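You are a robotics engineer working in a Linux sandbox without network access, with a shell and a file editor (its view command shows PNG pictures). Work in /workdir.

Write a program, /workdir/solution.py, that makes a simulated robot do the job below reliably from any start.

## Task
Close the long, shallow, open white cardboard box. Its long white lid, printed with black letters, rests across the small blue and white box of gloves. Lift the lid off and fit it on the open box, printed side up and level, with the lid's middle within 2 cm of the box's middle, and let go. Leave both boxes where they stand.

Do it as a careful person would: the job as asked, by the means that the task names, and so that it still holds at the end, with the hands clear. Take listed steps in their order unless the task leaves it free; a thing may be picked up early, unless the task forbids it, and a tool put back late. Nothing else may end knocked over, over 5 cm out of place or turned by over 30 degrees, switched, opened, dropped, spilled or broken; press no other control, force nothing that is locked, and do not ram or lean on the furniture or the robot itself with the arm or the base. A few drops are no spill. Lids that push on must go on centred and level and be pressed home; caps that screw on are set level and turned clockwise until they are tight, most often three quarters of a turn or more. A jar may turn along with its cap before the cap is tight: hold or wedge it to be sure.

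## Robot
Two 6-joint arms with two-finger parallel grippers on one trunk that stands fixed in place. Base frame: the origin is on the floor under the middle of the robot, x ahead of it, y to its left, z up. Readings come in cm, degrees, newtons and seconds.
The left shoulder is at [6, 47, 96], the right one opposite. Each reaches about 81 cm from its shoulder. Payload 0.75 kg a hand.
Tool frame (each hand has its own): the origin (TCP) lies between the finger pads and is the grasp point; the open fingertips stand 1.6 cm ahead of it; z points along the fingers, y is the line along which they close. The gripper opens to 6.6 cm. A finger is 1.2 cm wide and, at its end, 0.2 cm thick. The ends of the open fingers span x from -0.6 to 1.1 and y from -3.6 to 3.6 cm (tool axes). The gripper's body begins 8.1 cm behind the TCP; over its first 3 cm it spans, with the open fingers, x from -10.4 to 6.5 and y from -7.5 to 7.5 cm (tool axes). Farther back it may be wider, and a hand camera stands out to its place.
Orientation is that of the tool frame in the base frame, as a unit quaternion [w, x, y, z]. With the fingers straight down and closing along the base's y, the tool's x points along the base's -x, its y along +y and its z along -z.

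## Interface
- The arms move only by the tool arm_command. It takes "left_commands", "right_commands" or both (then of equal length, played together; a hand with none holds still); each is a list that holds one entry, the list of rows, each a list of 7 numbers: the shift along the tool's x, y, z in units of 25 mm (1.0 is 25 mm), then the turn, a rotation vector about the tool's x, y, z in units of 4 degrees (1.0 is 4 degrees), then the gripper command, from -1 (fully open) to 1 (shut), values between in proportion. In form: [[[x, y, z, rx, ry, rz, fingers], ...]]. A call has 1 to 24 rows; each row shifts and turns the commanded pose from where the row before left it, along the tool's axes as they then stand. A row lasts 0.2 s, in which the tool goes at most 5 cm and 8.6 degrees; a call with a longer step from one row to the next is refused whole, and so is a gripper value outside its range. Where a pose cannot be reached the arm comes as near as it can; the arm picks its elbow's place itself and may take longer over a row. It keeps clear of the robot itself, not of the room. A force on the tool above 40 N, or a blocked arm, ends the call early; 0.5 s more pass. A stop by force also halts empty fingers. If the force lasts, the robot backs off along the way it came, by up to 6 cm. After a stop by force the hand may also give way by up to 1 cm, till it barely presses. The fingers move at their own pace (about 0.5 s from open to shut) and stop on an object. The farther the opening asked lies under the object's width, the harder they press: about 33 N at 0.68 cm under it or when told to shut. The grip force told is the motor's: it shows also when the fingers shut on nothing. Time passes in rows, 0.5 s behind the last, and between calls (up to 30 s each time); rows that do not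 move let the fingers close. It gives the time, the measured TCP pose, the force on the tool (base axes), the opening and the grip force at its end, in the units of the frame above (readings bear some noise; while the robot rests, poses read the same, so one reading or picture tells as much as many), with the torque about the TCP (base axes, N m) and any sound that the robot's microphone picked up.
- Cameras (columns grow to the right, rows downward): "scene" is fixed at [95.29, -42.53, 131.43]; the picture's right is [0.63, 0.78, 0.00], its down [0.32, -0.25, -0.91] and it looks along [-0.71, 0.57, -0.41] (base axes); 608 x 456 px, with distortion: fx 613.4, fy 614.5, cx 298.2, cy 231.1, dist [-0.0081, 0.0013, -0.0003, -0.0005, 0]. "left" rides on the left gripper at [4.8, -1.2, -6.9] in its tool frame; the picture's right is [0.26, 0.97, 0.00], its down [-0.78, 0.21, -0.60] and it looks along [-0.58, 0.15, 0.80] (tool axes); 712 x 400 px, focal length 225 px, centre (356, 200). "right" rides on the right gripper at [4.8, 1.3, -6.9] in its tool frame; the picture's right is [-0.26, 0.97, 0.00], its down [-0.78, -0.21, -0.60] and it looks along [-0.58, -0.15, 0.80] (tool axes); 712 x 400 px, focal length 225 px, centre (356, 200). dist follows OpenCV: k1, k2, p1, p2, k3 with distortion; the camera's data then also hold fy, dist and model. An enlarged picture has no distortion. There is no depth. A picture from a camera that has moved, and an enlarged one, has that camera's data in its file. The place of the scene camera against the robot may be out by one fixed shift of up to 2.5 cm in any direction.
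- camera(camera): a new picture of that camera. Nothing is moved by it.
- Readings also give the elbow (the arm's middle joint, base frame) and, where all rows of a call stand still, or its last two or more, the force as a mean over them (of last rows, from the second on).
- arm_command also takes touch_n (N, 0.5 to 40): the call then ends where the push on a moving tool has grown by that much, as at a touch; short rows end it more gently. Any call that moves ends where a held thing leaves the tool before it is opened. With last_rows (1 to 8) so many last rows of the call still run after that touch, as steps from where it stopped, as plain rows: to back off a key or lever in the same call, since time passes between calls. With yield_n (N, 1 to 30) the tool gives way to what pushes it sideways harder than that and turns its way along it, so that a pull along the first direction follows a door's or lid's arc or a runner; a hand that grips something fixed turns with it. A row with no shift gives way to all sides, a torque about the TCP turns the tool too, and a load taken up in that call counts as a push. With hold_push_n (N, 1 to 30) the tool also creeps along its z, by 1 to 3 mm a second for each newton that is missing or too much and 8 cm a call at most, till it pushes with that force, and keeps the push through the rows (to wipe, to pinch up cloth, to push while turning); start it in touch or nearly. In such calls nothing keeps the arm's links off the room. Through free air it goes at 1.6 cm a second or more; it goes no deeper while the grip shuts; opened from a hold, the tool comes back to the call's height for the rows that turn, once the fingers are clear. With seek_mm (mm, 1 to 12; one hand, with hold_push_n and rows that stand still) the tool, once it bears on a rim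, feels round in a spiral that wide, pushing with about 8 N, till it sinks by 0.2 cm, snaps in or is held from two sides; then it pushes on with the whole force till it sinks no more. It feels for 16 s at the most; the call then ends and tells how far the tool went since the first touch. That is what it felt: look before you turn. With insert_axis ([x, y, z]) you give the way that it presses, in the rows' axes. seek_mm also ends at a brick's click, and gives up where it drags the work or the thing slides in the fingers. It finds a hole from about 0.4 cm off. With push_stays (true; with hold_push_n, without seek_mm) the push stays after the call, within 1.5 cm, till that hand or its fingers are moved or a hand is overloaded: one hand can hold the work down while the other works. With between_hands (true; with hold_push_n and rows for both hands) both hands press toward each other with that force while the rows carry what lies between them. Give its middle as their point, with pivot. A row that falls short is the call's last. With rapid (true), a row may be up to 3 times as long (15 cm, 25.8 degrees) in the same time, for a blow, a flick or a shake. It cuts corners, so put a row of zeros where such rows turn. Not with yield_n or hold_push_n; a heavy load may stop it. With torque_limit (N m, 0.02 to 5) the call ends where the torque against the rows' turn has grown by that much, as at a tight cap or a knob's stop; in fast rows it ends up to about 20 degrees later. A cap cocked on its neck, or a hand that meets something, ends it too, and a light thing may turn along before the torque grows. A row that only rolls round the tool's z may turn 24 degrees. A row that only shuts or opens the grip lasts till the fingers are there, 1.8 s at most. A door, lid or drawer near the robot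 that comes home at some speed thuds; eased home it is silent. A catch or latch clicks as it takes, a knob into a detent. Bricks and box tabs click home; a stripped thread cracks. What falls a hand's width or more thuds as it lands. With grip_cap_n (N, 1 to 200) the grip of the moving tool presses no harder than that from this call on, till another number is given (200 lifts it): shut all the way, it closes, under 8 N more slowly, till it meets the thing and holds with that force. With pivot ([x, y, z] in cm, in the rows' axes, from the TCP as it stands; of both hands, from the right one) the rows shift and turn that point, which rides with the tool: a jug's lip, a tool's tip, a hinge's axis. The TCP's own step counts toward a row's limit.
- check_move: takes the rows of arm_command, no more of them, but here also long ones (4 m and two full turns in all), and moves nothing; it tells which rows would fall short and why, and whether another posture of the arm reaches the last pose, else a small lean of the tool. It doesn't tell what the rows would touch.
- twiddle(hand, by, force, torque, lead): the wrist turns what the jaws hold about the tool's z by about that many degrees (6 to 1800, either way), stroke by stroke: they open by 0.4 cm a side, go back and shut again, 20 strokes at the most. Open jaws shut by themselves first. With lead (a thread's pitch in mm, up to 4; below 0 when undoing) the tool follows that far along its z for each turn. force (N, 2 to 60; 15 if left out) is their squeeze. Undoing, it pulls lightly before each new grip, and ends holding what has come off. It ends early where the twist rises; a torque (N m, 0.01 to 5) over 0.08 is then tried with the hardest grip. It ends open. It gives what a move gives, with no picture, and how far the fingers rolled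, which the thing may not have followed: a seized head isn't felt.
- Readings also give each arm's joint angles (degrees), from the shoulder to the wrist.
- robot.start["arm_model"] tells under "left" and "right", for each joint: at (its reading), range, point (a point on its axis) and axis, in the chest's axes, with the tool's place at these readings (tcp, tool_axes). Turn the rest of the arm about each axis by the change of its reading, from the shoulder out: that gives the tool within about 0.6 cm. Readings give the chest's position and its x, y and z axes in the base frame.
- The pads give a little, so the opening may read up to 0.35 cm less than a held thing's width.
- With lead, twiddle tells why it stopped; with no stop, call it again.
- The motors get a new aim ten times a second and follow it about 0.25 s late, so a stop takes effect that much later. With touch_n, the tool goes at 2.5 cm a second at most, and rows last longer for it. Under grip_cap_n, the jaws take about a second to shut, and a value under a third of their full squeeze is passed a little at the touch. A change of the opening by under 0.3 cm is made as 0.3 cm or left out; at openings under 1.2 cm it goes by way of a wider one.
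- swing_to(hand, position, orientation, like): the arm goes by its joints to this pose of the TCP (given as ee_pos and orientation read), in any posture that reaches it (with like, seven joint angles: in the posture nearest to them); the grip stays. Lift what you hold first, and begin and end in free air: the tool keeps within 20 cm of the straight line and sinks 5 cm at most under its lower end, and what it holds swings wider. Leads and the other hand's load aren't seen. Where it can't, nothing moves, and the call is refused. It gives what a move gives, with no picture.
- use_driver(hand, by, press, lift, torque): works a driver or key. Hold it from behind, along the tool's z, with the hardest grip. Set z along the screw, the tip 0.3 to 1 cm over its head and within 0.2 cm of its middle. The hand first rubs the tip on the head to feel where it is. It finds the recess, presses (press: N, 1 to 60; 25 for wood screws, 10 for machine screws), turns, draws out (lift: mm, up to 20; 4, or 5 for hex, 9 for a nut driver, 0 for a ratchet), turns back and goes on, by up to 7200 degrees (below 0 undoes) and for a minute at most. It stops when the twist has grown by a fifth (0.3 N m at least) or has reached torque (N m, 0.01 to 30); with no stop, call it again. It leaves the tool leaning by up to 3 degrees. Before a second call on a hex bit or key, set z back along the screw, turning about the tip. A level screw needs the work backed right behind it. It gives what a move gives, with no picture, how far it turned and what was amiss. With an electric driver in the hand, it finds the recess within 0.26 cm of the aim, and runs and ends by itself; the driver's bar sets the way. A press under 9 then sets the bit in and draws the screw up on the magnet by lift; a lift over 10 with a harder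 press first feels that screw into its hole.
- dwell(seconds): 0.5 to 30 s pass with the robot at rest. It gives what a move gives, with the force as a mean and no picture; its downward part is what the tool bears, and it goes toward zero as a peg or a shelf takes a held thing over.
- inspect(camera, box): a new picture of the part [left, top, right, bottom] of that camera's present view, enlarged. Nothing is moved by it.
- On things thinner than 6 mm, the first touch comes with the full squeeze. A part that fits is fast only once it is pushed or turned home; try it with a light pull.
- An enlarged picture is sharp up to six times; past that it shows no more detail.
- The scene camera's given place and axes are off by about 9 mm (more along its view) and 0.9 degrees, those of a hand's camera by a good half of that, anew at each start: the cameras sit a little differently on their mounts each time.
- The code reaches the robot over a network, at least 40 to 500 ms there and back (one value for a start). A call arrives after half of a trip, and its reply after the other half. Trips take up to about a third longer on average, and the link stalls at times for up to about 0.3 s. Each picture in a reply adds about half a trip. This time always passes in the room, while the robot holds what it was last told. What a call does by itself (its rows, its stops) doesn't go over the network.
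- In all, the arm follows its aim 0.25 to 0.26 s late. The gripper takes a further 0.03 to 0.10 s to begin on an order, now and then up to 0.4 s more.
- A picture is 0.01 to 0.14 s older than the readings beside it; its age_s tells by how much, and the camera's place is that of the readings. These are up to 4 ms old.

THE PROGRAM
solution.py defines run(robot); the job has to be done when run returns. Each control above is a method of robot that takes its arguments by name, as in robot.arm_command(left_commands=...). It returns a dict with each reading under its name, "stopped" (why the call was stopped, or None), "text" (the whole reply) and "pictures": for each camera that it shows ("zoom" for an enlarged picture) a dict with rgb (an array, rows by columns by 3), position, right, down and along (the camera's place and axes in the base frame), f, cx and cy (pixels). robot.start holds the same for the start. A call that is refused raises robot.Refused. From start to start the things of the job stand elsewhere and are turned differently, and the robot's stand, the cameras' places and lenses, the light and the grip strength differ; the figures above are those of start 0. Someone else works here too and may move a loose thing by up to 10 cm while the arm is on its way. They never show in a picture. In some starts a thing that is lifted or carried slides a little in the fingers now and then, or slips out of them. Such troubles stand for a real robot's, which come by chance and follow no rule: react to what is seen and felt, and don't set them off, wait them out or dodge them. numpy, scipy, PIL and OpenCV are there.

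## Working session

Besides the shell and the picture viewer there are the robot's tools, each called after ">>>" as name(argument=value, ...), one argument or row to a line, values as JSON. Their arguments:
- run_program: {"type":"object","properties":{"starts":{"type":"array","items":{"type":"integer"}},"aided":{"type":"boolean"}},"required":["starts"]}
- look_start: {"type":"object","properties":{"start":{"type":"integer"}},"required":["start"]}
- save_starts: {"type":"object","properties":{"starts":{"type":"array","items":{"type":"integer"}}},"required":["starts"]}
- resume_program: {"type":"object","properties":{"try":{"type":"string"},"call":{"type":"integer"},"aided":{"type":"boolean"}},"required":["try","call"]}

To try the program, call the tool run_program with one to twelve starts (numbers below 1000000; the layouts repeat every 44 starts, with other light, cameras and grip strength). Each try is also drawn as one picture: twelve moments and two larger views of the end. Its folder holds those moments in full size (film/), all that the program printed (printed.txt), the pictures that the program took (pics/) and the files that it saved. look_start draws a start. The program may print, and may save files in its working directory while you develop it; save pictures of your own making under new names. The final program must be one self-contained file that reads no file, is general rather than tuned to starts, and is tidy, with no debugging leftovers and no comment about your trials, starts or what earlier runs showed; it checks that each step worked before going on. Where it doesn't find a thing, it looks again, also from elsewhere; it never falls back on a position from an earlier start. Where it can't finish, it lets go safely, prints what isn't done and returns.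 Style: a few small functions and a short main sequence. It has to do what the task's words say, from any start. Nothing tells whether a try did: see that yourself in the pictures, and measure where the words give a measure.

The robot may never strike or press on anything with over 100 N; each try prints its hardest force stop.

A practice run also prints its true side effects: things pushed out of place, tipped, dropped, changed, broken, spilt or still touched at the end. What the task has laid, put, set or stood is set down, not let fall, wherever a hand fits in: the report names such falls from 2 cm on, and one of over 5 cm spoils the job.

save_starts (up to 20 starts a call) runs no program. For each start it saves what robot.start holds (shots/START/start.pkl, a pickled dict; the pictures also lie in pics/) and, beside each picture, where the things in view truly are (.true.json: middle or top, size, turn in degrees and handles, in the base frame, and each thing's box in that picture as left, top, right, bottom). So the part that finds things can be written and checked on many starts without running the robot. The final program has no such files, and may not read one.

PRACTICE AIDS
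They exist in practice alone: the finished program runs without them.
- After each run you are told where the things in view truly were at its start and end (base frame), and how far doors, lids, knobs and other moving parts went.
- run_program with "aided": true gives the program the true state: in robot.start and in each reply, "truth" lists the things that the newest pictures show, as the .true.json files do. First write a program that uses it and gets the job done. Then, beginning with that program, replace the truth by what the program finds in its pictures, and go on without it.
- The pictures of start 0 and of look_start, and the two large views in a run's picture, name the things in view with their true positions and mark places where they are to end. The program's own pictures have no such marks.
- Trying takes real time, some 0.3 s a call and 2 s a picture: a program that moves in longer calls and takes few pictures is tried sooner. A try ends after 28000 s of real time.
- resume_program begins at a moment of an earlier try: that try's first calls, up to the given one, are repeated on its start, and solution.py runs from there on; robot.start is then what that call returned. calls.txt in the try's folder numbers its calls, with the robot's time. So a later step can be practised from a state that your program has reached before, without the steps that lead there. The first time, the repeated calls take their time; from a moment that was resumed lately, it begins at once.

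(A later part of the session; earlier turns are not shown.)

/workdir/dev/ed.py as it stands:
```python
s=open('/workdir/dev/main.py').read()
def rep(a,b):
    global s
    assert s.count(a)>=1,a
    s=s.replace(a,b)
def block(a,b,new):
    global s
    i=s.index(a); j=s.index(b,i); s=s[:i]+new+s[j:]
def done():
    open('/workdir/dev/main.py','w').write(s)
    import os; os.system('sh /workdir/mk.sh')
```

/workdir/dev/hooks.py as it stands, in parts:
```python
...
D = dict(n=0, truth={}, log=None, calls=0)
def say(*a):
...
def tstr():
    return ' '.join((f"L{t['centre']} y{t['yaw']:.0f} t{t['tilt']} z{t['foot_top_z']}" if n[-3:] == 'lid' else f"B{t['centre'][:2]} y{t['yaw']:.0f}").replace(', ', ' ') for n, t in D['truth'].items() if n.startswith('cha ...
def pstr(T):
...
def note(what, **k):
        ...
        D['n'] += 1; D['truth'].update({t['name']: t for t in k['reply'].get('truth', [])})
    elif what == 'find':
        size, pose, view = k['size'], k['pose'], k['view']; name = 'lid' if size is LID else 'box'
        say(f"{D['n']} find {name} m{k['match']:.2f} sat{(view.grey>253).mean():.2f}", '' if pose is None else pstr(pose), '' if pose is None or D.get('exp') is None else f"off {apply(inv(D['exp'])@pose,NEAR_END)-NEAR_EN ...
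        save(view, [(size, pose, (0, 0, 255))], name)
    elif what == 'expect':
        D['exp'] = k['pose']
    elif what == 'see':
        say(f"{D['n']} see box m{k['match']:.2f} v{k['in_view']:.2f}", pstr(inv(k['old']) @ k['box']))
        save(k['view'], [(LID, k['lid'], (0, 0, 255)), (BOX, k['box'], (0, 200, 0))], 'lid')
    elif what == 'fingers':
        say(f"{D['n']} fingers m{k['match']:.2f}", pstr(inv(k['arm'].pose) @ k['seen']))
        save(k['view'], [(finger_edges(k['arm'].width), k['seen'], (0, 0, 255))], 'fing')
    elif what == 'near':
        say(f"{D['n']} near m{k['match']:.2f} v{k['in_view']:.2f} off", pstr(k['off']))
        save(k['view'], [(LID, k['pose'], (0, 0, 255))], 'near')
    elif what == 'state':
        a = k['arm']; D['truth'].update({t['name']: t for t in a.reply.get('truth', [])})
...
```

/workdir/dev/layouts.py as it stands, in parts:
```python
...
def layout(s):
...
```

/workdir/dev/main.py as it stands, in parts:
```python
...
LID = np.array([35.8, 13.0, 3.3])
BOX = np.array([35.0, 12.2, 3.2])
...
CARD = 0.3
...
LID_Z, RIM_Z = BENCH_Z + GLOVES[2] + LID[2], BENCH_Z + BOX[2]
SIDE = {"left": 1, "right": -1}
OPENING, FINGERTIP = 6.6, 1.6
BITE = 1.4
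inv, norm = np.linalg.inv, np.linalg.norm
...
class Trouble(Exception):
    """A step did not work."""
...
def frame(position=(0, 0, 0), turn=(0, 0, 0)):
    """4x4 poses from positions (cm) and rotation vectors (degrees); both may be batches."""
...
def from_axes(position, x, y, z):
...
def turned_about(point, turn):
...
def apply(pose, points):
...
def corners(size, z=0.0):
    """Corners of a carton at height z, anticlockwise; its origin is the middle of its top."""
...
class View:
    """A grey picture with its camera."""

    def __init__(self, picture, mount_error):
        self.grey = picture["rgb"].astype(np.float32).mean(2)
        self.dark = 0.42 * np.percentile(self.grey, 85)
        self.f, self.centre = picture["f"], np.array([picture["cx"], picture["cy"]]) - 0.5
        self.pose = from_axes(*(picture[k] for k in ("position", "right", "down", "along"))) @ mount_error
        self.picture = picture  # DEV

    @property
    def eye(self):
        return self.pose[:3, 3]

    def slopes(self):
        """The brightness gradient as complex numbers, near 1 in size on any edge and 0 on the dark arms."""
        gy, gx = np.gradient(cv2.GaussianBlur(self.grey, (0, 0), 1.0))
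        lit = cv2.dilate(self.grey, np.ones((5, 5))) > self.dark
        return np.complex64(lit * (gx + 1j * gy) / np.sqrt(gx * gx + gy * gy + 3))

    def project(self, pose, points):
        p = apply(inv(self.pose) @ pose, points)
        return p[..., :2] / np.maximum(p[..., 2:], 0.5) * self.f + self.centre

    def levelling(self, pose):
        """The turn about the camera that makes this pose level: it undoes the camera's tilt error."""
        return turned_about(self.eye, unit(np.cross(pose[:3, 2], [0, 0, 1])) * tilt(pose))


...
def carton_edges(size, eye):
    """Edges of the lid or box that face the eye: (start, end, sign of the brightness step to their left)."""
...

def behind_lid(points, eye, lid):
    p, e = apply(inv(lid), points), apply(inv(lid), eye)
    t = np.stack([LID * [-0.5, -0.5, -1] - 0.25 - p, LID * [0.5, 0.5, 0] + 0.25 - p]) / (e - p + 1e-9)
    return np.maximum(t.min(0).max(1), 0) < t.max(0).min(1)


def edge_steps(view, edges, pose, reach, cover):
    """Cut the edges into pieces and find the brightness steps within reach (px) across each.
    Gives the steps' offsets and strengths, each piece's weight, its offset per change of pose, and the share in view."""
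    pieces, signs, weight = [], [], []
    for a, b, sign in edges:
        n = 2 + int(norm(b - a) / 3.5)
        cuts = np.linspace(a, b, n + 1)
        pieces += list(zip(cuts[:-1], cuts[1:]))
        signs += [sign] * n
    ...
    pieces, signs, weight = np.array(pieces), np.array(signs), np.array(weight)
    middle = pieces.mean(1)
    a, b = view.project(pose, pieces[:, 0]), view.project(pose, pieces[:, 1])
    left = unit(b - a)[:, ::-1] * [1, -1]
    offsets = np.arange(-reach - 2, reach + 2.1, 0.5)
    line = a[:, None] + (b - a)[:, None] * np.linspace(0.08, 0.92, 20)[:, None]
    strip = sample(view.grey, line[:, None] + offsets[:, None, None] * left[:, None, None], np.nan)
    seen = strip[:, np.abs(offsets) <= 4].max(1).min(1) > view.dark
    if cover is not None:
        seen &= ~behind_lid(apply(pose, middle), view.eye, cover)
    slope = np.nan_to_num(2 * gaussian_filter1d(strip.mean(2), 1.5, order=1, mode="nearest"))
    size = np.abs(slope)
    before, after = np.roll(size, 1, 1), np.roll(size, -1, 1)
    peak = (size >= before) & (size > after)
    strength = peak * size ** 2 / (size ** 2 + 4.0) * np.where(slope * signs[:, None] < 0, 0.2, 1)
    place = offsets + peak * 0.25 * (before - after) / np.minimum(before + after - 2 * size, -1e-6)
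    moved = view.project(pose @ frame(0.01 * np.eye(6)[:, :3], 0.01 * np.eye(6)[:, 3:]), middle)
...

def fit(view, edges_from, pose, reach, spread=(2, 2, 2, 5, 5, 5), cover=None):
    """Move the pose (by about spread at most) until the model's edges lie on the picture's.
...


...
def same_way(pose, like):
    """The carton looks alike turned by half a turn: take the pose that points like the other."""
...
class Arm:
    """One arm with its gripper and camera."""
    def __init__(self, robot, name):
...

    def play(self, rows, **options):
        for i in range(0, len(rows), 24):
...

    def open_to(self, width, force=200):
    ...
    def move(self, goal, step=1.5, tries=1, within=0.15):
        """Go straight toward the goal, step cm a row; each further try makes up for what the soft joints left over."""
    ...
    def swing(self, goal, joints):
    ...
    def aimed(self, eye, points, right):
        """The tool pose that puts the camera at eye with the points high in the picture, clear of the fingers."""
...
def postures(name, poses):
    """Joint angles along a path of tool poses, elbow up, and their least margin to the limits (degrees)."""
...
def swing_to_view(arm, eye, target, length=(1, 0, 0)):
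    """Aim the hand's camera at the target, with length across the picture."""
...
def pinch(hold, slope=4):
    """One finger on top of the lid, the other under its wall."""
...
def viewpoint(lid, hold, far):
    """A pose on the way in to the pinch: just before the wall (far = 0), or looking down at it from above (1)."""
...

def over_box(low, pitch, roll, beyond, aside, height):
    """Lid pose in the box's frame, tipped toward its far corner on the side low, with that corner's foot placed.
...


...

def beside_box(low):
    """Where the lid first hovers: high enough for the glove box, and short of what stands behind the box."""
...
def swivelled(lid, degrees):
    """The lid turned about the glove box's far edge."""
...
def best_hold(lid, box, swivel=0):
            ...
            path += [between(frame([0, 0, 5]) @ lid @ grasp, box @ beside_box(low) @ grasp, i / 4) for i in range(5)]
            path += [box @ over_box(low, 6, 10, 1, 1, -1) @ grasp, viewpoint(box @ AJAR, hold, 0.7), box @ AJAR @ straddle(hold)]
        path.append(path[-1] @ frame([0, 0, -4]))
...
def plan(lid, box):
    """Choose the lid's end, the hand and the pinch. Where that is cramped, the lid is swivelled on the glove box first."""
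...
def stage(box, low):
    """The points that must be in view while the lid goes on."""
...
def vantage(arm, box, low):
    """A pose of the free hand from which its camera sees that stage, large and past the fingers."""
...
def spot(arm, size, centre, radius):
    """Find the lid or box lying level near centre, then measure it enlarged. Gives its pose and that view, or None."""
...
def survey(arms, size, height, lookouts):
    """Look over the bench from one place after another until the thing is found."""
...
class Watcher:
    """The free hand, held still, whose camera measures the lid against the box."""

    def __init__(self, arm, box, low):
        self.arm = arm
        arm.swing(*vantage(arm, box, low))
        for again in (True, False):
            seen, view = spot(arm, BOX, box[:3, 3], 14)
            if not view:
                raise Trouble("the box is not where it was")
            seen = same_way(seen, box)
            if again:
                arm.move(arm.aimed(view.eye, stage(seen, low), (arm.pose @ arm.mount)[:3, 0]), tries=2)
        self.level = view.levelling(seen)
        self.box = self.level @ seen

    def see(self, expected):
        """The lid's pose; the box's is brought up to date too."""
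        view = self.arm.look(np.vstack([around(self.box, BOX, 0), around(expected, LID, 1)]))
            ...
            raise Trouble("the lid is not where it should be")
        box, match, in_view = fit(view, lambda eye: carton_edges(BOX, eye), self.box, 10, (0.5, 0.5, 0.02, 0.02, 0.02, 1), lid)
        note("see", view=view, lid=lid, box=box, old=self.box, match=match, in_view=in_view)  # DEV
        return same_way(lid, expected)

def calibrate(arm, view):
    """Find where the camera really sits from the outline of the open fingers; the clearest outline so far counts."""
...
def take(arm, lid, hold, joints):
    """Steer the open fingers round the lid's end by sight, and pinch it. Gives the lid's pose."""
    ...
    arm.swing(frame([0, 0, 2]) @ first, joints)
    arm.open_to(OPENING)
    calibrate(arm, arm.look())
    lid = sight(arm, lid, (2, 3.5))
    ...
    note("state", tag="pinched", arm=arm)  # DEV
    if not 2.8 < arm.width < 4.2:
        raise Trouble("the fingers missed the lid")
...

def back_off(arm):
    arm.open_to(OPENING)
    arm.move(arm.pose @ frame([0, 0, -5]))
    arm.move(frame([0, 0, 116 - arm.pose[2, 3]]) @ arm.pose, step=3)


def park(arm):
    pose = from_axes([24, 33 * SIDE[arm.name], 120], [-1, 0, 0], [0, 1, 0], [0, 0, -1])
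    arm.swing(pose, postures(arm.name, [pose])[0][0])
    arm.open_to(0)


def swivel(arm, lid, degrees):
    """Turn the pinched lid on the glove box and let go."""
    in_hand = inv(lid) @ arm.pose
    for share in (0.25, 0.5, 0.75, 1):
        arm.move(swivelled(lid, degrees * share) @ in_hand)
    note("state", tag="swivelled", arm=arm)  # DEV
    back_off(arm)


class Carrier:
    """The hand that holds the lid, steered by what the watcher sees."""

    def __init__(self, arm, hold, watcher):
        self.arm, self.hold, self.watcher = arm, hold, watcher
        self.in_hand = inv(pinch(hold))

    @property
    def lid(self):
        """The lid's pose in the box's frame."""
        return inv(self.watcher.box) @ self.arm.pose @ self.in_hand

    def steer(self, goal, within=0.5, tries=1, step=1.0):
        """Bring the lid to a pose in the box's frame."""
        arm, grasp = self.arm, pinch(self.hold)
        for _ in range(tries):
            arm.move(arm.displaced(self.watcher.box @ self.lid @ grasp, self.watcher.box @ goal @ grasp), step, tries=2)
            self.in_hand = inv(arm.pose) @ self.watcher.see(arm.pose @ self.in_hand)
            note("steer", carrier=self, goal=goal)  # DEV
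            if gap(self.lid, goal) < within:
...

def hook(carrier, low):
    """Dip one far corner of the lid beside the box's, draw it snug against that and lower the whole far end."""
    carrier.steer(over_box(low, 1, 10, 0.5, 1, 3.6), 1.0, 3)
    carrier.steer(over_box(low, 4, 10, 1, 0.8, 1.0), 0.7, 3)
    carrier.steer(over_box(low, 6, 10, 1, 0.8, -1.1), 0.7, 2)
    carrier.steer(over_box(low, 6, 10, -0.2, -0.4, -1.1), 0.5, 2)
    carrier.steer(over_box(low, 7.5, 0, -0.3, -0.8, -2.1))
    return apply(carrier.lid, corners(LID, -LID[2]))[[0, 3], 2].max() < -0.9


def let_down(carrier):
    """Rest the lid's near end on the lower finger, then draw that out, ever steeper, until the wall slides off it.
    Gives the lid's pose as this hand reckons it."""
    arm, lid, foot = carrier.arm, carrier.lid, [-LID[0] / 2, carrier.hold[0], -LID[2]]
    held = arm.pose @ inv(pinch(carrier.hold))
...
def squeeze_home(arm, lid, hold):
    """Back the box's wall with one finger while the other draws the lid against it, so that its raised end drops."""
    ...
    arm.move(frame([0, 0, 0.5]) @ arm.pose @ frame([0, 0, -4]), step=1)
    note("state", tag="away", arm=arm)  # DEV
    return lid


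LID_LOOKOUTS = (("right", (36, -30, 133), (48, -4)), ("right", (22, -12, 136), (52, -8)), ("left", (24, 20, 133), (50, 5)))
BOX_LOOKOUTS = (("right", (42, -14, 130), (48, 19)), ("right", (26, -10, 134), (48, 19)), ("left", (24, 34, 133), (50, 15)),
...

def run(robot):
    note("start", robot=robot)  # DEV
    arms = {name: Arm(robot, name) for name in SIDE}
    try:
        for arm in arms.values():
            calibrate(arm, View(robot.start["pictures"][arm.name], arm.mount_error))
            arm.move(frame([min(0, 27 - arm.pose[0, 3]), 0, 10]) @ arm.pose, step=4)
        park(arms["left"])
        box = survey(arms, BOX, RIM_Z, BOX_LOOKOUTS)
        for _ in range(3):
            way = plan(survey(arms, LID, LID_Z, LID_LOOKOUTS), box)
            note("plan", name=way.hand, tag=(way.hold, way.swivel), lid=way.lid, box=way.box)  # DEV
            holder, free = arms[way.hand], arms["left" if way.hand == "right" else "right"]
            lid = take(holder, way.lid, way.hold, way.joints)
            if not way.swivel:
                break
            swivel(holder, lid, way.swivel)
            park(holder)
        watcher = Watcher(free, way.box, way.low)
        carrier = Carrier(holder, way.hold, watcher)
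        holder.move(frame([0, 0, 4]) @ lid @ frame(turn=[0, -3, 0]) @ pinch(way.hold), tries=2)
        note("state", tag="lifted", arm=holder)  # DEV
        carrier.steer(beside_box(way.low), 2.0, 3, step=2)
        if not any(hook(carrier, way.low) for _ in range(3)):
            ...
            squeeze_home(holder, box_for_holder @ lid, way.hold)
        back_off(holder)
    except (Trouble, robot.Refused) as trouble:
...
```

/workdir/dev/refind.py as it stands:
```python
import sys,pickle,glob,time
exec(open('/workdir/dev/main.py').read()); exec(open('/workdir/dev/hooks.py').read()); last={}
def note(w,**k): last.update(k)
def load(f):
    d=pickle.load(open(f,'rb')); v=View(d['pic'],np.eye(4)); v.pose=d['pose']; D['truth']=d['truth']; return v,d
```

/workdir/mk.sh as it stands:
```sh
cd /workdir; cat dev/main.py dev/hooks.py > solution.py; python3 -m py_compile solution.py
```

```bash
cd /workdir; cat > /tmp/e.py <<'EOF'
exec(open('/workdir/dev/ed.py').read())
block('def over_box(', 'def beside_box', '''def over_box(low, beyond, aside, height, pitch=6, roll=7):
    """Lid pose in the box's frame, tipped toward its far corner on the side low, with that corner's foot placed.
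    It is turned a little, as the box will be when that corner nudges it."""
    corner = LID * [0.5, 0.5 * low, -1]
    place = [corner[0] + beyond, corner[1] + low * aside, height]
    return frame(place, [0, 0, -2 * low]) @ frame(turn=[0, pitch, 0]) @ frame(turn=[-low * roll, 0, 0]) @ frame(-corner)


AJAR = over_box(0, 0, 0, -3, 5, 0)
SEATED = frame([0, 0, CARD])


''')
rep('box @ over_box(low, 6, 10, 1, 1, -1) @ grasp', 'box @ over_box(low, 1, 0, -1) @ grasp')
block('def park(', 'class Carrier', '''def park(arm):
    pose = from_axes([20, 28 * SIDE[arm.name], 126], [-1, 0, 0], [0, 1, 0], [0, 0, -1])
    arm.swing(pose, postures(arm.name, [pose])[0][0])
    arm.open_to(0)


def raised(lid):
    return frame([0, 0, 4]) @ lid @ frame(turn=[0, -3, 0])


def swivel(arm, lid, degrees):
    """Lift the pinched lid, set it down turned on the glove box and let go."""
    in_hand = inv(lid) @ arm.pose
    for share in (0, 0.3, 0.6, 1):
        arm.move(raised(swivelled(lid, degrees * share)) @ in_hand)
    arm.move(swivelled(lid, degrees) @ in_hand, step=0.7, tries=2)
    note("state", tag="swivelled", arm=arm)  # DEV
    back_off(arm)
    note("state", tag="left", arm=arm)  # DEV


''')
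rep('self.watcher.box @ goal @ grasp), step, tries=2)', 'self.watcher.box @ goal @ grasp), step)')
block('def hook(', 'def let_down', '''def hook(carrier, low):
    """Dip one far corner of the lid beside the box's, then sweep it down against that corner, so that the other one
    clears the rim too. The lid keeps its slant and direction all the way, as the joints lag when they turn back."""
    carrier.steer(beside_box(low), 2.0, 3, step=2)
    carrier.steer(over_box(low, 1.0, 1.2, 4.0, pitch=2), 1.0, 3)
    carrier.steer(over_box(low, 1.2, 1.2, 2.0), 0.7, 3)
    carrier.steer(over_box(low, 0.9, 0.9, 0.5), 0.5, 3)
    carrier.steer(over_box(low, 0.6, 0.4, -0.4), 0.6, 2)
    carrier.steer(over_box(low, -0.1, -0.9, -2.0), step=0.6)
    carrier.steer(over_box(low, -0.3, -0.9, -2.2, 7.5, 0))
    return apply(carrier.lid, corners(LID, -LID[2]))[[0, 3], 2].max() < -0.9


''')
block('''    def __init__(self, arm, box, low):''', '    def see(', '''    def __init__(self, arm, box, low):
        self.arm, self.box = arm, box
        arm.swing(*vantage(arm, box, low))
        self.find_box()
        camera = arm.pose @ arm.mount
        arm.move(arm.aimed(camera[:3, 3], stage(inv(self.level) @ self.box, low), camera[:3, 0]), tries=2)

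    def find_box(self):
        seen, view = spot(self.arm, BOX, self.box[:3, 3], 14)
        if not view:
            raise Trouble("the box is not where it was")
        self.level = view.levelling(seen)
        self.box = self.level @ same_way(seen, self.box)

''')
block('''        box, match, in_view = fit(view, lambda eye: carton_edges(BOX''', '        return same_way(lid, expected)', '''        note("see", view=view, lid=lid, box=self.box)  # DEV
''')
rep('''"""The lid's pose; the box's is brought up to date too."""''', '''"""The lid's pose."""''')
block('def behind_lid', 'def edge_steps', '')
rep('def edge_steps(view, edges, pose, reach, cover):', 'def edge_steps(view, edges, pose, reach):')
rep('''    if cover is not None:
        seen &= ~behind_lid(apply(pose, middle), view.eye, cover)
''', '')
rep(', spread=(2, 2, 2, 5, 5, 5), cover=None):', ', spread=(2, 2, 2, 5, 5, 5)):')
rep('edge_steps(view, edges, pose, reach, cover)', 'edge_steps(view, edges, pose, reach)')
block('''        holder.move(frame([0, 0, 4]) @ lid''', '        back_off(holder)', '''        for attempt in range(4):
            if not attempt:
                watcher.find_box()
            holder.move(raised(lid) @ pinch(way.hold), step=2, tries=2)
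            note("state", tag="lifted", arm=holder)  # DEV
            if attempt:
                watcher.find_box()
            if hook(carrier, way.low):
                break
            carrier.steer(over_box(way.low, 0.5, 0.5, 4.0, pitch=2))
            carrier.steer(beside_box(way.low))
        else:
            raise Trouble("the lid's far end would not go over the box")
        box_for_holder = let_down(carrier)
        lid = AJAR
        for _ in range(4):
            lid = inv(watcher.box) @ watcher.see(watcher.box @ lid)
            note("end", rel=lid)  # DEV
            if apply(lid, corners(LID))[:, 2].max() < 1:
                break
            if squeeze_home(holder, box_for_holder @ lid, way.hold):
                lid = SEATED
''')
rep('''    arm.open_to(OPENING)
    note("state", tag="open", arm=arm)  # DEV''', '''    gave = arm.width < 5.4
    arm.open_to(OPENING)
    note("state", tag="open", arm=arm)  # DEV''')
rep('''    note("state", tag="away", arm=arm)  # DEV
    return lid''', '''    note("state", tag="away", arm=arm)  # DEV
    return gave''')
done()
h=open('/workdir/dev/hooks.py').read()
h=h.replace('''        say(f"{D['n']} see box m{k['match']:.2f} v{k['in_view']:.2f}", pstr(inv(k['old']) @ k['box']))\n''','')
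h=h.replace('''y{t['yaw']:.0f}").replace''','''y{t['yaw']:.1f}").replace''')
open('/workdir/dev/hooks.py','w').write(h)
done()
EOF
python3 /tmp/e.py; cat dev/reach.py | head -40; cat dev/tplan.py; cat dev/layouts.py
```

```text
import numpy as np,sys
sys.path.insert(0,'/workdir/dev')
from layouts import layout
def rz(a): a=np.radians(a); return np.array([[np.cos(a),-np.sin(a)],[np.sin(a),np.cos(a)]])
def ik(side,p,yaw,t):
    S=np.array([6,47*side,96.]); y,t=np.radians([yaw,t])
    z=np.array([np.cos(y)*np.cos(t),np.sin(y)*np.cos(t),-np.sin(t)])
    W=p-20*z; d=W-S; D=np.linalg.norm(d); h=np.hypot(*d[:2])
    if D>60.4: return D,h,999
    el=np.arctan2(d[2],h); a=np.arccos((30.58**2+D*D-900)/(2*30.58*D))
    u=np.array([d[0]/h,d[1]/h,0]); E=S+30.58*(np.cos(el+a)*u+np.sin(el+a)*np.array([0,0,1]))
    f=(W-E)/30
    return D,h,np.degrees(np.arccos(f@z))
G={'end':((-17.9,0),0),'endL':((-17.9,4.5),0),'endR':((-17.9,-4.5),0),'cL22':((-17.9,5.5),-22),'cL45':((-17.9,6.5),-45),'cL68':((-16.9,6.5),-68),'sideL':((-15,6.5),-90),'cR22':((-17.9,-5.5),22),'cR45':((-17.9,-6.5),45),'cR68':((-16.9,-6.5),68),'sideR':((-15,-6.5),90)}
for side in (1,-1):
  print('side',side,list(G))
  for s in range(32):
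    lid,box,yaw,bath=layout(s)
    out=[]
    for n,(g,a) in G.items():
        A=ik(side,np.r_[lid+g,98.3],a,20); B=ik(side,np.r_[box+rz(yaw)@g,95.4],a+yaw,25)
        ok=lambda X: X[0]<59 and X[1]>17 and X[2]<104
        tag=('P' if ok(A) else '.')+('Q' if ok(B) else '.')
        if bath is not None:
            dirv=rz(a+yaw)@[1,0]; n_=rz(a+yaw)@[0,1]; p=box+rz(yaw)@g
            pts=[p-k*dirv+m*n_ for k,m in [(0,0),(8,3),(8,-3),(13,6),(13,-6),(20,3),(20,-3),(25,3),(25,-3)]]
            if any(q[0]>bath[0]-12 and q[1]>bath[1]-22 for q in pts): tag=tag[0]+'b'
        out.append(tag.center(5))
    print(f'{s:2d}',*out,lid,box,yaw,bath)
exec(open('/workdir/dev/refind.py').read()); exec(open('/workdir/dev/layouts.py').read())
import multiprocessing as mp
def job(s):
    l,b,y,bath=layout(s); lid=frame([*l,LID_Z]); box=frame([*b,RIM_Z],[0,0,y]); t=time.time(); o=f'{s} {l} {b} {y:.0f}:'
    for k in range(3):
        w=plan(lid,box); o+=f' {w.hand} {w.hold} sw{w.swivel} end{w.lid[0,0]:.0f} c{w.cost:.1f} |'
        if not w.swivel: break
        lid=swivelled(w.lid,w.swivel)
    return o+f' {time.time()-t:.0f}s'
for o in mp.Pool(2).map(job,range(32)): print(o)
import json,numpy as np
def layout(s):
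    T={}
    for c in ['scene','left','right']:
        for t in json.load(open(f'/workdir/shots/{s}/pics/000_{c}.true.json'))['things']: T[t['name']]=t
    lid=T['chart paper box lid']; box=T['chart paper box']
    bath=None
    if 'steel bath lid' in T: bath=np.array(T['steel bath lid']['centre'][:2])
    elif 'centrifuge lid' in T: bath=np.array(T['centrifuge lid']['centre'][:2])+(-16.4,104)
    elif 'centrifuge speed knob' in T: bath=np.array(T['centrifuge speed knob']['centre'][:2])+(-1.5,107)
    return np.array(lid['centre'][:2]),np.array(box['centre'][:2]),(box['yaw']+90)%180-90,bath
```

>>> run_program(
  starts=[0,3,5,8,9,10],
  aided=true,
)

```text
start 0: the program ran to its end; ended at 3 s after 3 calls; force stops 0; side effects: none; picture: runs/021_start0/film.png
truly, at the start (base frame, cm): chart paper box lid middle [54.0, -5.1, 98.2], turned 0.0 degrees; chart paper box middle [44.8, 19.5, 91.6], turned -170.0 degrees; box of nitrile gloves middle [54.0, -5.1, 93.3], turned -90.0 degrees; steel bath lid middle [56.5, 56.0, 120.7], turned -90.0 degrees
truly, at the end (base frame, cm): chart paper box lid middle [54.0, -5.1, 98.2], turned 0.0 degrees; chart paper box middle [44.8, 19.5, 91.6], turned -170.0 degrees; box of nitrile gloves middle [54.0, -5.1, 93.3], turned -90.0 degrees; steel bath lid middle [56.5, 56.0, 120.7], turned -90.0 degrees
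Not done: it found no way there; nothing moved

start 3: the program ran to its end; ended at 3 s after 3 calls; force stops 0; side effects: none; picture: runs/021_start3/film.png
truly, at the start (base frame, cm): chart paper box lid middle [44.3, -13.0, 98.2], turned 0.0 degrees; chart paper box middle [52.2, 20.0, 91.6], turned 28.0 degrees; box of nitrile gloves middle [44.3, -13.0, 93.3], turned -90.0 degrees; centrifuge lid middle [67.9, -48.0, 107.6], turned to -0.0 degrees (shut 0.0, open 100.0); centrifuge middle [68.2, -48.0, 98.0], turned -90.0 degrees
truly, at the end (base frame, cm): chart paper box lid middle [44.3, -13.0, 98.2], turned 0.0 degrees; chart paper box middle [52.2, 20.0, 91.6], turned 28.0 degrees; box of nitrile gloves middle [44.3, -13.0, 93.3], turned -90.0 degrees
truly, parts that move: centrifuge lid turns from 0 (shut) to 100 (open) degrees: -0 at the start, -0 to -0 on the way, -0 at the end
Not done: it found no way there; nothing moved

start 5: the program ran to its end; ended at 3 s after 3 calls; force stops 0; side effects: none; picture: runs/021_start5/film.png
truly, at the start (base frame, cm): chart paper box lid middle [41.0, -18.0, 98.2], turned 0.0 degrees; chart paper box middle [40.1, 21.8, 91.6], turned 179.0 degrees; centrifuge lid middle [62.9, -53.0, 107.6], turned to -0.0 degrees (shut 0.0, open 100.0); centrifuge middle [63.2, -53.0, 98.0], turned -90.0 degrees; steel bath lid middle [46.5, 51.0, 120.7], turned -90.0 degrees; box of nitrile gloves middle [41.0, -18.0, 93.3], turned -90.0 degrees
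truly, at the end (base frame, cm): chart paper box lid middle [41.0, -18.0, 98.2], turned 0.0 degrees; chart paper box middle [40.1, 21.8, 91.6], turned 179.0 degrees; centrifuge power button middle [48.7, -61.4, 92.6], slid to -0.0 (shut 0.0, open 0.2); centrifuge speed knob middle [48.0, -56.0, 93.2], turned to 0.0 degrees (shut 0.0, open 270.0); steel bath lid middle [46.5, 51.0, 120.7], turned -90.0 degrees; centrifuge lid middle [62.9, -53.0, 107.6], turned to -0.0 degrees (shut 0.0, open 100.0); centrifuge middle [63.2, -53.0, 98.0], turned -90.0 degrees
truly, parts that move: centrifuge lid turns from 0 (shut) to 100 (open) degrees: -0 at the start, -0 to -0 on the way, -0 at the end; centrifuge power button slides from 0 (shut) to 2 (open) mm: -0 at the start, -0 to -0 on the way, -0 at the end; centrifuge speed knob turns from 0 (shut) to 270 (open) degrees: 0 at the start, 0 to 0 on the way, 0 at the end
Not done: it found no way there; nothing moved

start 8: the program ran to its end; ended at 3 s after 3 calls; force stops 0; side effects: none; picture: runs/021_start8/film.png
truly, at the start (base frame, cm): chart paper box lid middle [49.0, -9.8, 98.2], turned 0.0 degrees; chart paper box middle [44.2, 17.5, 91.6], turned 8.0 degrees; centrifuge power button middle [53.7, -56.4, 92.6], slid to -0.0 (shut 0.0, open 0.2); centrifuge speed knob middle [53.0, -51.0, 93.2], turned to 0.0 degrees (shut 0.0, open 270.0); box of nitrile gloves middle [49.0, -9.8, 93.3], turned -90.0 degrees; centrifuge lid middle [67.9, -48.0, 107.6], turned to -0.0 degrees (shut 0.0, open 100.0); centrifuge middle [68.2, -48.0, 98.0], turned -90.0 degrees
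truly, at the end (base frame, cm): chart paper box lid middle [49.0, -9.8, 98.2], turned 0.0 degrees; chart paper box middle [44.2, 17.5, 91.6], turned 8.0 degrees; centrifuge power button middle [53.7, -56.4, 92.6], slid to -0.0 (shut 0.0, open 0.2); centrifuge speed knob middle [53.0, -51.0, 93.2], turned to 0.0 degrees (shut 0.0, open 270.0); box of nitrile gloves middle [49.0, -9.8, 93.3], turned -90.0 degrees
truly, parts that move: centrifuge power button slides from 0 (shut) to 2 (open) mm: -0 at the start, -0 to -0 on the way, -0 at the end; centrifuge speed knob turns from 0 (shut) to 270 (open) degrees: 0 at the start, 0 to 0 on the way, 0 at the end; centrifuge lid turns from 0 (shut) to 100 (open) degrees: -0 at the start, -0 to -0 on the way, -0 at the end
Not done: it found no way there; nothing moved

start 9: the program ran to its end; ended at 3 s after 3 calls; force stops 0; side effects: none; picture: runs/021_start9/film.png
truly, at the start (base frame, cm): chart paper box lid middle [50.6, -13.0, 98.2], turned 0.0 degrees; chart paper box middle [54.6, 21.8, 91.6], turned -31.0 degrees; centrifuge power button middle [58.7, -56.4, 92.6], slid to -0.0 (shut 0.0, open 0.2); centrifuge speed knob middle [58.0, -51.0, 93.2], turned to 0.0 degrees (shut 0.0, open 270.0); box of nitrile gloves middle [50.6, -13.0, 93.3], turned -90.0 degrees; centrifuge lid middle [72.9, -48.0, 107.6], turned to -0.0 degrees (shut 0.0, open 100.0)
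truly, at the end (base frame, cm): chart paper box lid middle [50.6, -13.0, 98.2], turned 0.0 degrees; chart paper box middle [54.6, 21.8, 91.6], turned -31.0 degrees; centrifuge speed knob middle [58.0, -51.0, 93.2], turned to 0.0 degrees (shut 0.0, open 270.0); box of nitrile gloves middle [50.6, -13.0, 93.3], turned -90.0 degrees
truly, parts that move: centrifuge power button slides from 0 (shut) to 2 (open) mm: -0 at the start, -0 to -0 on the way, -0 at the end; centrifuge speed knob turns from 0 (shut) to 270 (open) degrees: 0 at the start, 0 to 0 on the way, 0 at the end; centrifuge lid turns from 0 (shut) to 100 (open) degrees: -0 at the start, -0 to -0 on the way, -0 at the end
Not done: it found no way there; nothing moved

start 10: the program ran to its end; ended at 3 s after 3 calls; force stops 0; side effects: none; picture: runs/021_start10/film.png
truly, at the start (base frame, cm): chart paper box lid middle [49.0, -16.3, 98.2], turned 0.0 degrees; chart paper box middle [50.3, 14.6, 91.6], turned -26.0 degrees; centrifuge power button middle [53.7, -56.4, 92.6], slid to -0.0 (shut 0.0, open 0.2); centrifuge speed knob middle [53.1, -51.0, 93.2], turned to 0.0 degrees (shut 0.0, open 270.0); box of nitrile gloves middle [49.0, -16.3, 93.3], turned -90.0 degrees
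truly, at the end (base frame, cm): chart paper box lid middle [49.0, -16.3, 98.2], turned 0.0 degrees; chart paper box middle [50.3, 14.6, 91.6], turned -26.0 degrees; centrifuge power button middle [53.7, -56.4, 92.6], slid to -0.0 (shut 0.0, open 0.2); box of nitrile gloves middle [49.0, -16.3, 93.3], turned -90.0 degrees; centrifuge speed knob middle [53.1, -51.0, 93.2], turned to 0.0 degrees (shut 0.0, open 270.0)
truly, parts that move: centrifuge power button slides from 0 (shut) to 2 (open) mm: -0 at the start, -0 to -0 on the way, -0 at the end; centrifuge speed knob turns from 0 (shut) to 270 (open) degrees: 0 at the start, 0 to 0 on the way, 0 at the end
Not done: it found no way there; nothing moved
```

```bash
cd /workdir; cat dev/refind.py | head -8; python3 - <<'EOF'
import pickle, numpy as np
st=pickle.load(open('/workdir/shots/0/start.pkl','rb'))
import pprint; pprint.pprint(st['arm_model']['left'],width=200,compact=True)
exec(open('/workdir/dev/main.py').read())
np.set_printoptions(precision=0,suppress=True)
for p in ([24,33,120],[20,28,126],[20,28,120],[22,28,122],[18,30,118],[18,26,116]):
  for lean in (0,-15,-30,15):
    pose=frame(p,[0,lean,0])@from_axes([0,0,0],[-1,0,0],[0,1,0],[0,0,-1])
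    j,m=postures('left',[pose]); print(p,lean,j[0],round(m))
EOF
```

```text
import sys,pickle,glob,time
exec(open('/workdir/dev/main.py').read()); exec(open('/workdir/dev/hooks.py').read()); last={}
def note(w,**k): last.update(k)
def load(f):
    d=pickle.load(open(f,'rb')); v=View(d['pic'],np.eye(4)); v.pose=d['pose']; D['truth']=d['truth']; return v,d
{'at': [39.4, 2.96, 0.0, 81.32, 0.03, 96.46, 39.32],
 'axis': [[0.0, 0.0, -1.0], [0.6347, 0.7727, 0.0], [0.0, 0.0, 0.0], [0.6347, 0.7727, 0.0], [-0.7689, 0.6316, -0.0996], [0.6348, 0.7727, -0.0005], [0.0103, -0.0079, 0.9999]],
 'point': [[6.0, 47.0, -4.8], [6.0, 47.0, 0.0], [6.0, 47.0, 0.0], [11.79, 42.24, 29.65], [27.17, 29.61, 31.64], [34.86, 23.29, 32.64], [34.75, 23.38, 22.17]],
 'range': [[-175.0, 175.0], [-104.0, 70.0], [0.0, 0.0], [2.0, 178.0], [-175.0, 175.0], [-105.0, 126.0], [-175.0, 175.0]],
 'slides': [False, False, False, False, False, False, False],
 'tcp': [34.66, 23.45, 12.67],
 'tool_axes': [[-1.0, 0.0006, 0.0095], [0.0007, 1.0, 0.0079], [-0.0095, 0.0079, -0.9999]]}
[24, 33, 120] 0 [ 38. -19.   0.  82.  -0. 117.  38.] 9
[24, 33, 120] -15 [ 47. -26.   0.  89. -11. 107.  43.] 19
[24, 33, 120] -30 [ 60. -32.   0.  97. -26.  98.  52.] 15
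[24, 33, 120] 15 [ 31. -12.   0.  76.  10. 128.  36.] -2
[20, 28, 126] 0 [ 54. -10.   0.  60.   0. 130.  54.] -4
[20, 28, 126] -15 [ 65. -16.   0.  67. -16. 121.  56.] 5
[20, 28, 126] -30 [ 78. -21.   0.  76. -32. 114.  62.] 12
[20, 28, 126] 15 [ 45.  -4.   0.  55.  16. 139.  56.] -13
[20, 28, 120] 0 [ 54. -17.   0.  80.   0. 117.  54.] 9
[20, 28, 120] -15 [ 65. -23.   0.  86. -14. 109.  59.] 17
[20, 28, 120] -30 [ 78. -27.   0.  94. -30. 104.  68.] 22
[20, 28, 120] 15 [ 45. -12.   0.  77.  13. 125.  51.] 1
[22, 28, 122] 0 [ 50. -13.   0.  72.   0. 121.  50.] 5
[22, 28, 122] -15 [ 60. -19.   0.  79. -14. 112.  54.] 14
[22, 28, 122] -30 [ 72. -24.   0.  88. -30. 105.  62.] 21
[22, 28, 122] 15 [ 42.  -7.   0.  67.  13. 130.  49.] -4
[18, 30, 118] 0 [ 55. -24.   0.  90.   0. 114.  55.] 12
[18, 30, 118] -15 [ 68. -29.   0.  95. -15. 108.  63.] 18
[18, 30, 118] -30 [ 83. -32.   0. 101. -31. 105.  73.] 18
[18, 30, 118] 15 [ 45. -18.   0.  87.  12. 122.  50.] 4
[18, 26, 116] 0 [ 60. -19.   0.  90.  -0. 109.  60.] 17
[18, 26, 116] -15 [ 72. -23.   0.  95. -15. 103.  68.] 23
[18, 26, 116] -30 [ 85. -26.   0. 101. -30. 100.  78.] 26
[18, 26, 116] 15 [ 51. -14.   0.  87.  13. 116.  55.] 10
```

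```bash
cd /workdir; cat > dev/tswing.py <<'EOF'
exec(open('/workdir/dev/refind.py').read()); exec(open('/workdir/dev/layouts.py').read())
import multiprocessing as mp
st=pickle.load(open('/workdir/shots/0/start.pkl','rb'))
def fk(name,q):
    m=st['arm_model'][name]; T=np.eye(4)
    for a,p,d in zip(m['axis'],m['point'],np.subtract(q,m['at'])): T=T@turned_about(p,np.multiply(a,d))
    return frame([0,0,96])@T@from_axes(m['tcp'],*m['tool_axes'])
HAND=np.array([[0,3.6,1.6],[0,-3.6,1.6],[0,7.5,-9],[0,-7.5,-9],[-10.4,0,-10],[6.5,0,-8],[4,0,-22],[-4,0,-22],[0,4,-22],[0,-4,-22]])
def clear(name,a,b,lid,bath):
    P=np.vstack([apply(fk(name,a+(b-a)*t),HAND) for t in np.linspace(0,1,25)])
    cb=99 if bath is None else norm(np.maximum(0,np.c_[bath[0]-16.5-P[:,0],bath[1]-21-P[:,1],P[:,2]-123]),axis=1).min()
    L=apply(inv(lid),P); cl=norm(np.maximum(0,np.c_[abs(L[:,0])-17.9,abs(L[:,1])-6.5,L[:,2]]),axis=1).min()
    return f'b{cb:.0f}{"!" if cb<4 else ""} l{cl:.0f}{"!" if cl<3.5 else ""} z{P[:,2].min():.0f}'
class R: start=st
def parkq(n): return postures(n,[frame([PX,PY*SIDE[n],PZ],[0,LEAN,0])@from_axes([0,0,0],[-1,0,0],[0,1,0],[0,0,-1])])[0][0]
PX,PY,PZ,LEAN=map(float,sys.argv[1:5])
def job(s):
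    l,b,y,bath=layout(s); lid=frame([*l,LID_Z]); box=frame([*b,RIM_Z],[0,0,y]); o=f'{s}:'
    arms={n:Arm(R,n) for n in SIDE}; q={'left':parkq('left')}
    class A(Arm):
        def swing(self,g,j): q[self.name]=j
    swing_to_view(A(R,'right'),(36,-30,133),[48,-4,LID_Z])
    for k in range(3):
        w=plan(lid,box); n=w.hand
        o+=f' {n[0]}take '+clear(n,q[n],w.joints,lid,bath)
        if not w.swivel: break
        path=[viewpoint(w.lid,w.hold,1),w.lid@pinch(w.hold)]
        lid=swivelled(w.lid,w.swivel); p=lid@pinch(w.hold)@frame([0,0,-5]); p[2,3]=116
        q[n]=postures(n,path+[p])[0][-1]
        w2=plan(lid,box)
        if w2.hand!=n: o+=' park '+clear(n,q[n],parkq(n),lid,bath); q[n]=parkq(n)
    f='left' if n=='right' else 'right'
    pose,j=vantage(arms[f],w.box,w.low)
    return o+f' | {f[0]}vant '+clear(f,q[f],j,lid,bath)
for o in mp.Pool(2).map(job,range(32)): print(o)
EOF
python3 dev/tswing.py 20 28 120 -10
```

```text
0: ltake b16 l15 z108 | rvant b32 l16 z116
1: rtake b37 l14 z108 | lvant b7 l37 z118
2: rtake b57 l14 z108 park b44 l13 z109 ltake b26 l15 z108 | rvant b53 l16 z116
3: rtake b42 l8 z107 | lvant b8 l36 z118
4: ltake b9 l14 z108 ltake b12 l12 z104 | rvant b27 l17 z117
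5: ltake b9 l13 z108 ltake b8 l11 z108 | rvant b27 l17 z117
6: rtake b32 l9 z107 | lvant b4 l37 z117
7: ltake b20 l15 z108 | rvant b42 l17 z117
8: ltake b13 l14 z108 | rvant b37 l17 z116
9: ltake b16 l14 z108 ltake b8 l10 z108 | rvant b31 l17 z117
10: rtake b46 l10 z107 park b25 l13 z109 ltake b13 l15 z108 | rvant b37 l16 z116
11: rtake b99 l14 z108 | lvant b99 l39 z118
12: rtake b45 l14 z108 park b31 l13 z109 ltake b13 l15 z108 | rvant b33 l18 z116
13: rtake b39 l14 z108 park b27 l13 z109 ltake b13 l15 z108 | rvant b32 l16 z116
14: ltake b16 l14 z108 ltake b24 l10 z104 | rvant b33 l17 z116
15: rtake b99 l9 z107 park b99 l13 z109 ltake b99 l15 z108 | rvant b99 l17 z117
16: rtake b37 l14 z108 park b25 l13 z109 ltake b13 l15 z108 | rvant b32 l16 z116
17: ltake b99 l15 z108 ltake b99 l13 z105 | rvant b99 l16 z116
18: rtake b43 l9 z107 rtake b52 l12 z108 | lvant b11 l40 z118
19: rtake b99 l14 z108 park b99 l13 z109 ltake b99 l15 z108 | rvant b99 l17 z117
20: ltake b13 l15 z108 ltake b14 l13 z104 | rvant b32 l17 z117
21: ltake b11 l14 z108 | rvant b32 l17 z116
22: rtake b39 l11 z107 park b25 l13 z109 ltake b13 l15 z108 | rvant b37 l18 z116
23: ltake b13 l15 z108 | rvant b37 l17 z117
24: ltake b16 l15 z108 | rvant b32 l17 z116
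25: ltake b13 l14 z108 ltake b14 l11 z103 | rvant b31 l17 z117
26: ltake b16 l14 z108 ltake b24 l11 z104 | rvant b37 l17 z117
27: ltake b99 l15 z108 | rvant b99 l16 z116
28: rtake b46 l14 z108 park b23 l13 z109 ltake b12 l15 z108 | rvant b32 l18 z116
29: rtake b37 l14 z108 park b25 l13 z109 ltake b15 l15 z108 | rvant b33 l16 z116
30: ltake b10 l13 z108 ltake b18 l9 z107 | rvant b28 l18 z116
31: ltake b13 l14 z108 | rvant b32 l17 z117
```

```bash
cd /workdir; cat > /tmp/e.py <<'EOF'
exec(open('/workdir/dev/ed.py').read())
block('def back_off(', 'class Carrier', '''def back_off(arm):
    """Open the fingers, draw them out and raise the hand."""
    arm.open_to(OPENING)
    if arm.pose[2, 3] < 107:
        arm.move(arm.pose @ frame([0, 0, -5]))
        arm.move(frame([0, 0, 116 - arm.pose[2, 3]]) @ arm.pose, step=3)


def park(arm):
    pose = frame([20, 28 * SIDE[arm.name], 120], [0, 170, 0])
    arm.swing(pose, postures(arm.name, [pose])[0][0])
    arm.open_to(0)


def raised(lid):
    return frame([0, 0, 4]) @ lid @ frame(turn=[0, -3, 0])


def set_back(arm, lid, hold):
    """Set the held lid down on the glove box and let go."""
    arm.move(raised(lid) @ pinch(hold), step=2)
    arm.move(lid @ pinch(hold), step=0.7, tries=2)
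    note("state", tag="set back", arm=arm)  # DEV
    back_off(arm)
    note("state", tag="left", arm=arm)  # DEV


def pick(arms, lid, box):
    """Pinch the lid in a way that suits putting it on. Gives the plan and the lid's pose as the holding hand saw it."""
    for _ in range(3):
        way = plan(lid, box)
        note("plan", name=way.hand, tag=(way.hold, way.swivel), lid=way.lid, box=way.box)  # DEV
        holder = arms[way.hand]
        if way.hand == "left" or arms["left"].pose[1, 3] < 20:
            park(arms[OTHER[way.hand]])
        seen = take(holder, way.lid, way.hold, way.joints)
        if not way.swivel:
            return way, seen
        for share in (0, 0.3, 0.6):
            holder.move(raised(swivelled(seen, way.swivel * share)) @ pinch(way.hold))
        set_back(holder, swivelled(seen, way.swivel), way.hold)
        lid = swivelled(way.lid, way.swivel)
    raise Trouble("there is no room to put the lid on")


''')
rep('''SIDE = {"left": 1, "right": -1}
''','''SIDE, OTHER = {"left": 1, "right": -1}, {"left": "right", "right": "left"}
''')
block('LID_LOOKOUTS = ', 'def run(', '''def lay_on(arms, way, lid):
    """Carry the pinched lid over and lay it on the box, far end hooked; if that fails, it goes back on the glove box."""
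    holder = arms[way.hand]
    watcher = Watcher(arms[OTHER[way.hand]], way.box, way.low)
    carrier = Carrier(holder, way.hold, watcher)
    try:
        for _ in range(3):
            holder.move(raised(lid) @ pinch(way.hold), step=2, tries=2)
            note("state", tag="lifted", arm=holder)  # DEV
            watcher.find_box()
            if hook(carrier, way.low):
                break
            carrier.steer(over_box(way.low, 0.5, 0.5, 4.0, pitch=2))
            carrier.steer(beside_box(way.low))
        else:
            raise Trouble("the lid's far end would not go over the box")
    except Trouble:
        if holder.holding:
            holder.move(frame([0, 0, max(0, 104 - holder.pose[2, 3])]) @ holder.pose)
            set_back(holder, lid, way.hold)
        raise
    return watcher, let_down(carrier)


def seat(arm, hold, watcher, box):
    """Work the lid's raised end down until the watcher sees all four corners home. box is its pose for this hand."""
    lid = AJAR
    for _ in range(5):
        lid = inv(watcher.box) @ watcher.see(watcher.box @ lid)
        note("end", rel=lid)  # DEV
        if apply(lid, corners(LID))[:, 2].max() < 1:
            return True
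        if squeeze_home(arm, box @ lid, hold):
            lid = SEATED
    return False


LID_LOOKOUTS = (("right", (36, -30, 133), (48, -4)), ("right", (22, -12, 136), (52, -8)), ("left", (24, 20, 133), (50, 5)))
BOX_LOOKOUTS = (("right", (42, -14, 130), (48, 19)), ("right", (26, -10, 134), (48, 19)), ("left", (24, 34, 133), (50, 15)),
                ("right", (36, -30, 133), (48, -5)))


''')
i=s.index('def run(')
s=s[:i]+'''def run(robot):
    note("start", robot=robot)  # DEV
    arms = {name: Arm(robot, name) for name in SIDE}
    for arm in arms.values():
        calibrate(arm, View(robot.start["pictures"][arm.name], arm.mount_error))
        arm.move(frame([min(0, 27 - arm.pose[0, 3]), 0, 10]) @ arm.pose, step=4)
    closed = False
    for _ in range(2):
        try:
            park(arms["left"])
            box = survey(arms, BOX, RIM_Z, BOX_LOOKOUTS)
            way, lid = pick(arms, survey(arms, LID, LID_Z, LID_LOOKOUTS), box)
            closed = seat(arms[way.hand], way.hold, *lay_on(arms, way, lid))
            break
        except (Trouble, robot.Refused) as trouble:
            print("Trouble:", trouble)
            note("trouble", text=str(trouble))  # DEV
        finally:
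            for arm in arms.values():
                back_off(arm)
    if not closed:
        print("Not done: the lid is not seated on the box.")
'''
rep('''    def play(self, rows''','''    @property
    def holding(self):
        return self.grip > 0.9 and 2.5 < self.width < 4.2

    def play(self, rows''')
rep('''    if not 2.8 < arm.width < 4.2:''','''    if not arm.holding:''')
rep('''        if way.hand == "left" or arms["left"].pose[1, 3] < 20:
            park(arms[OTHER[way.hand]])
''','''        if abs(arms[OTHER[way.hand]].pose[1, 3]) < 22 or arms[OTHER[way.hand]].pose[2, 3] < 118:
            park(arms[OTHER[way.hand]])
''')
done()
EOF
python3 /tmp/e.py; python3 - <<'EOF'
exec(open('/workdir/dev/main.py').read())
np.set_printoptions(precision=2,suppress=True)
for n in SIDE:
    pose = frame([20, 28 * SIDE[n], 120], [0, 170, 0]); print(pose, postures(n,[pose]))
EOF
```

```text
[[ -0.98   0.     0.17  20.  ]
 [  0.     1.     0.    28.  ]
 [ -0.17   0.    -0.98 120.  ]
 [  0.     0.     0.     1.  ]] (array([[ 61.  , -20.87,   0.  ,  84.07,  -9.4 , 111.65,  57.13]]), np.float64(14.350939316883057))
[[ -0.98   0.     0.17  20.  ]
 [  0.     1.     0.   -28.  ]
 [ -0.17   0.    -0.98 120.  ]
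 [  0.     0.     0.     1.  ]] (array([[ 61.  , -20.87,   0.  ,  84.07,  -9.4 , 111.65,  57.13]]), np.float64(14.350939316883057))
```

```bash
cd /workdir; cat > /tmp/e.py <<'EOF'
exec(open('/workdir/dev/ed.py').read())
block('''        for _ in range(3):
            holder.move(raised(lid)''','''        else:
            raise Trouble("the lid's far''','''        holder.move(raised(lid) @ pinch(way.hold), tries=2)
        note("state", tag="lifted", arm=holder)  # DEV
        for _ in range(3):
            if hook(carrier, way.low):
                break
            carrier.steer(over_box(way.low, 0.5, 0.5, 4.0, pitch=2))
            carrier.steer(beside_box(way.low))
            holder.move(raised(lid) @ pinch(way.hold), step=2)
            watcher.find_box()
''')
rep('''camera[:3, 0]), tries=2)
''','''camera[:3, 0]), tries=2)
        self.find_box()
''')
done()
EOF
python3 /tmp/e.py
```

```text
(no output)
```

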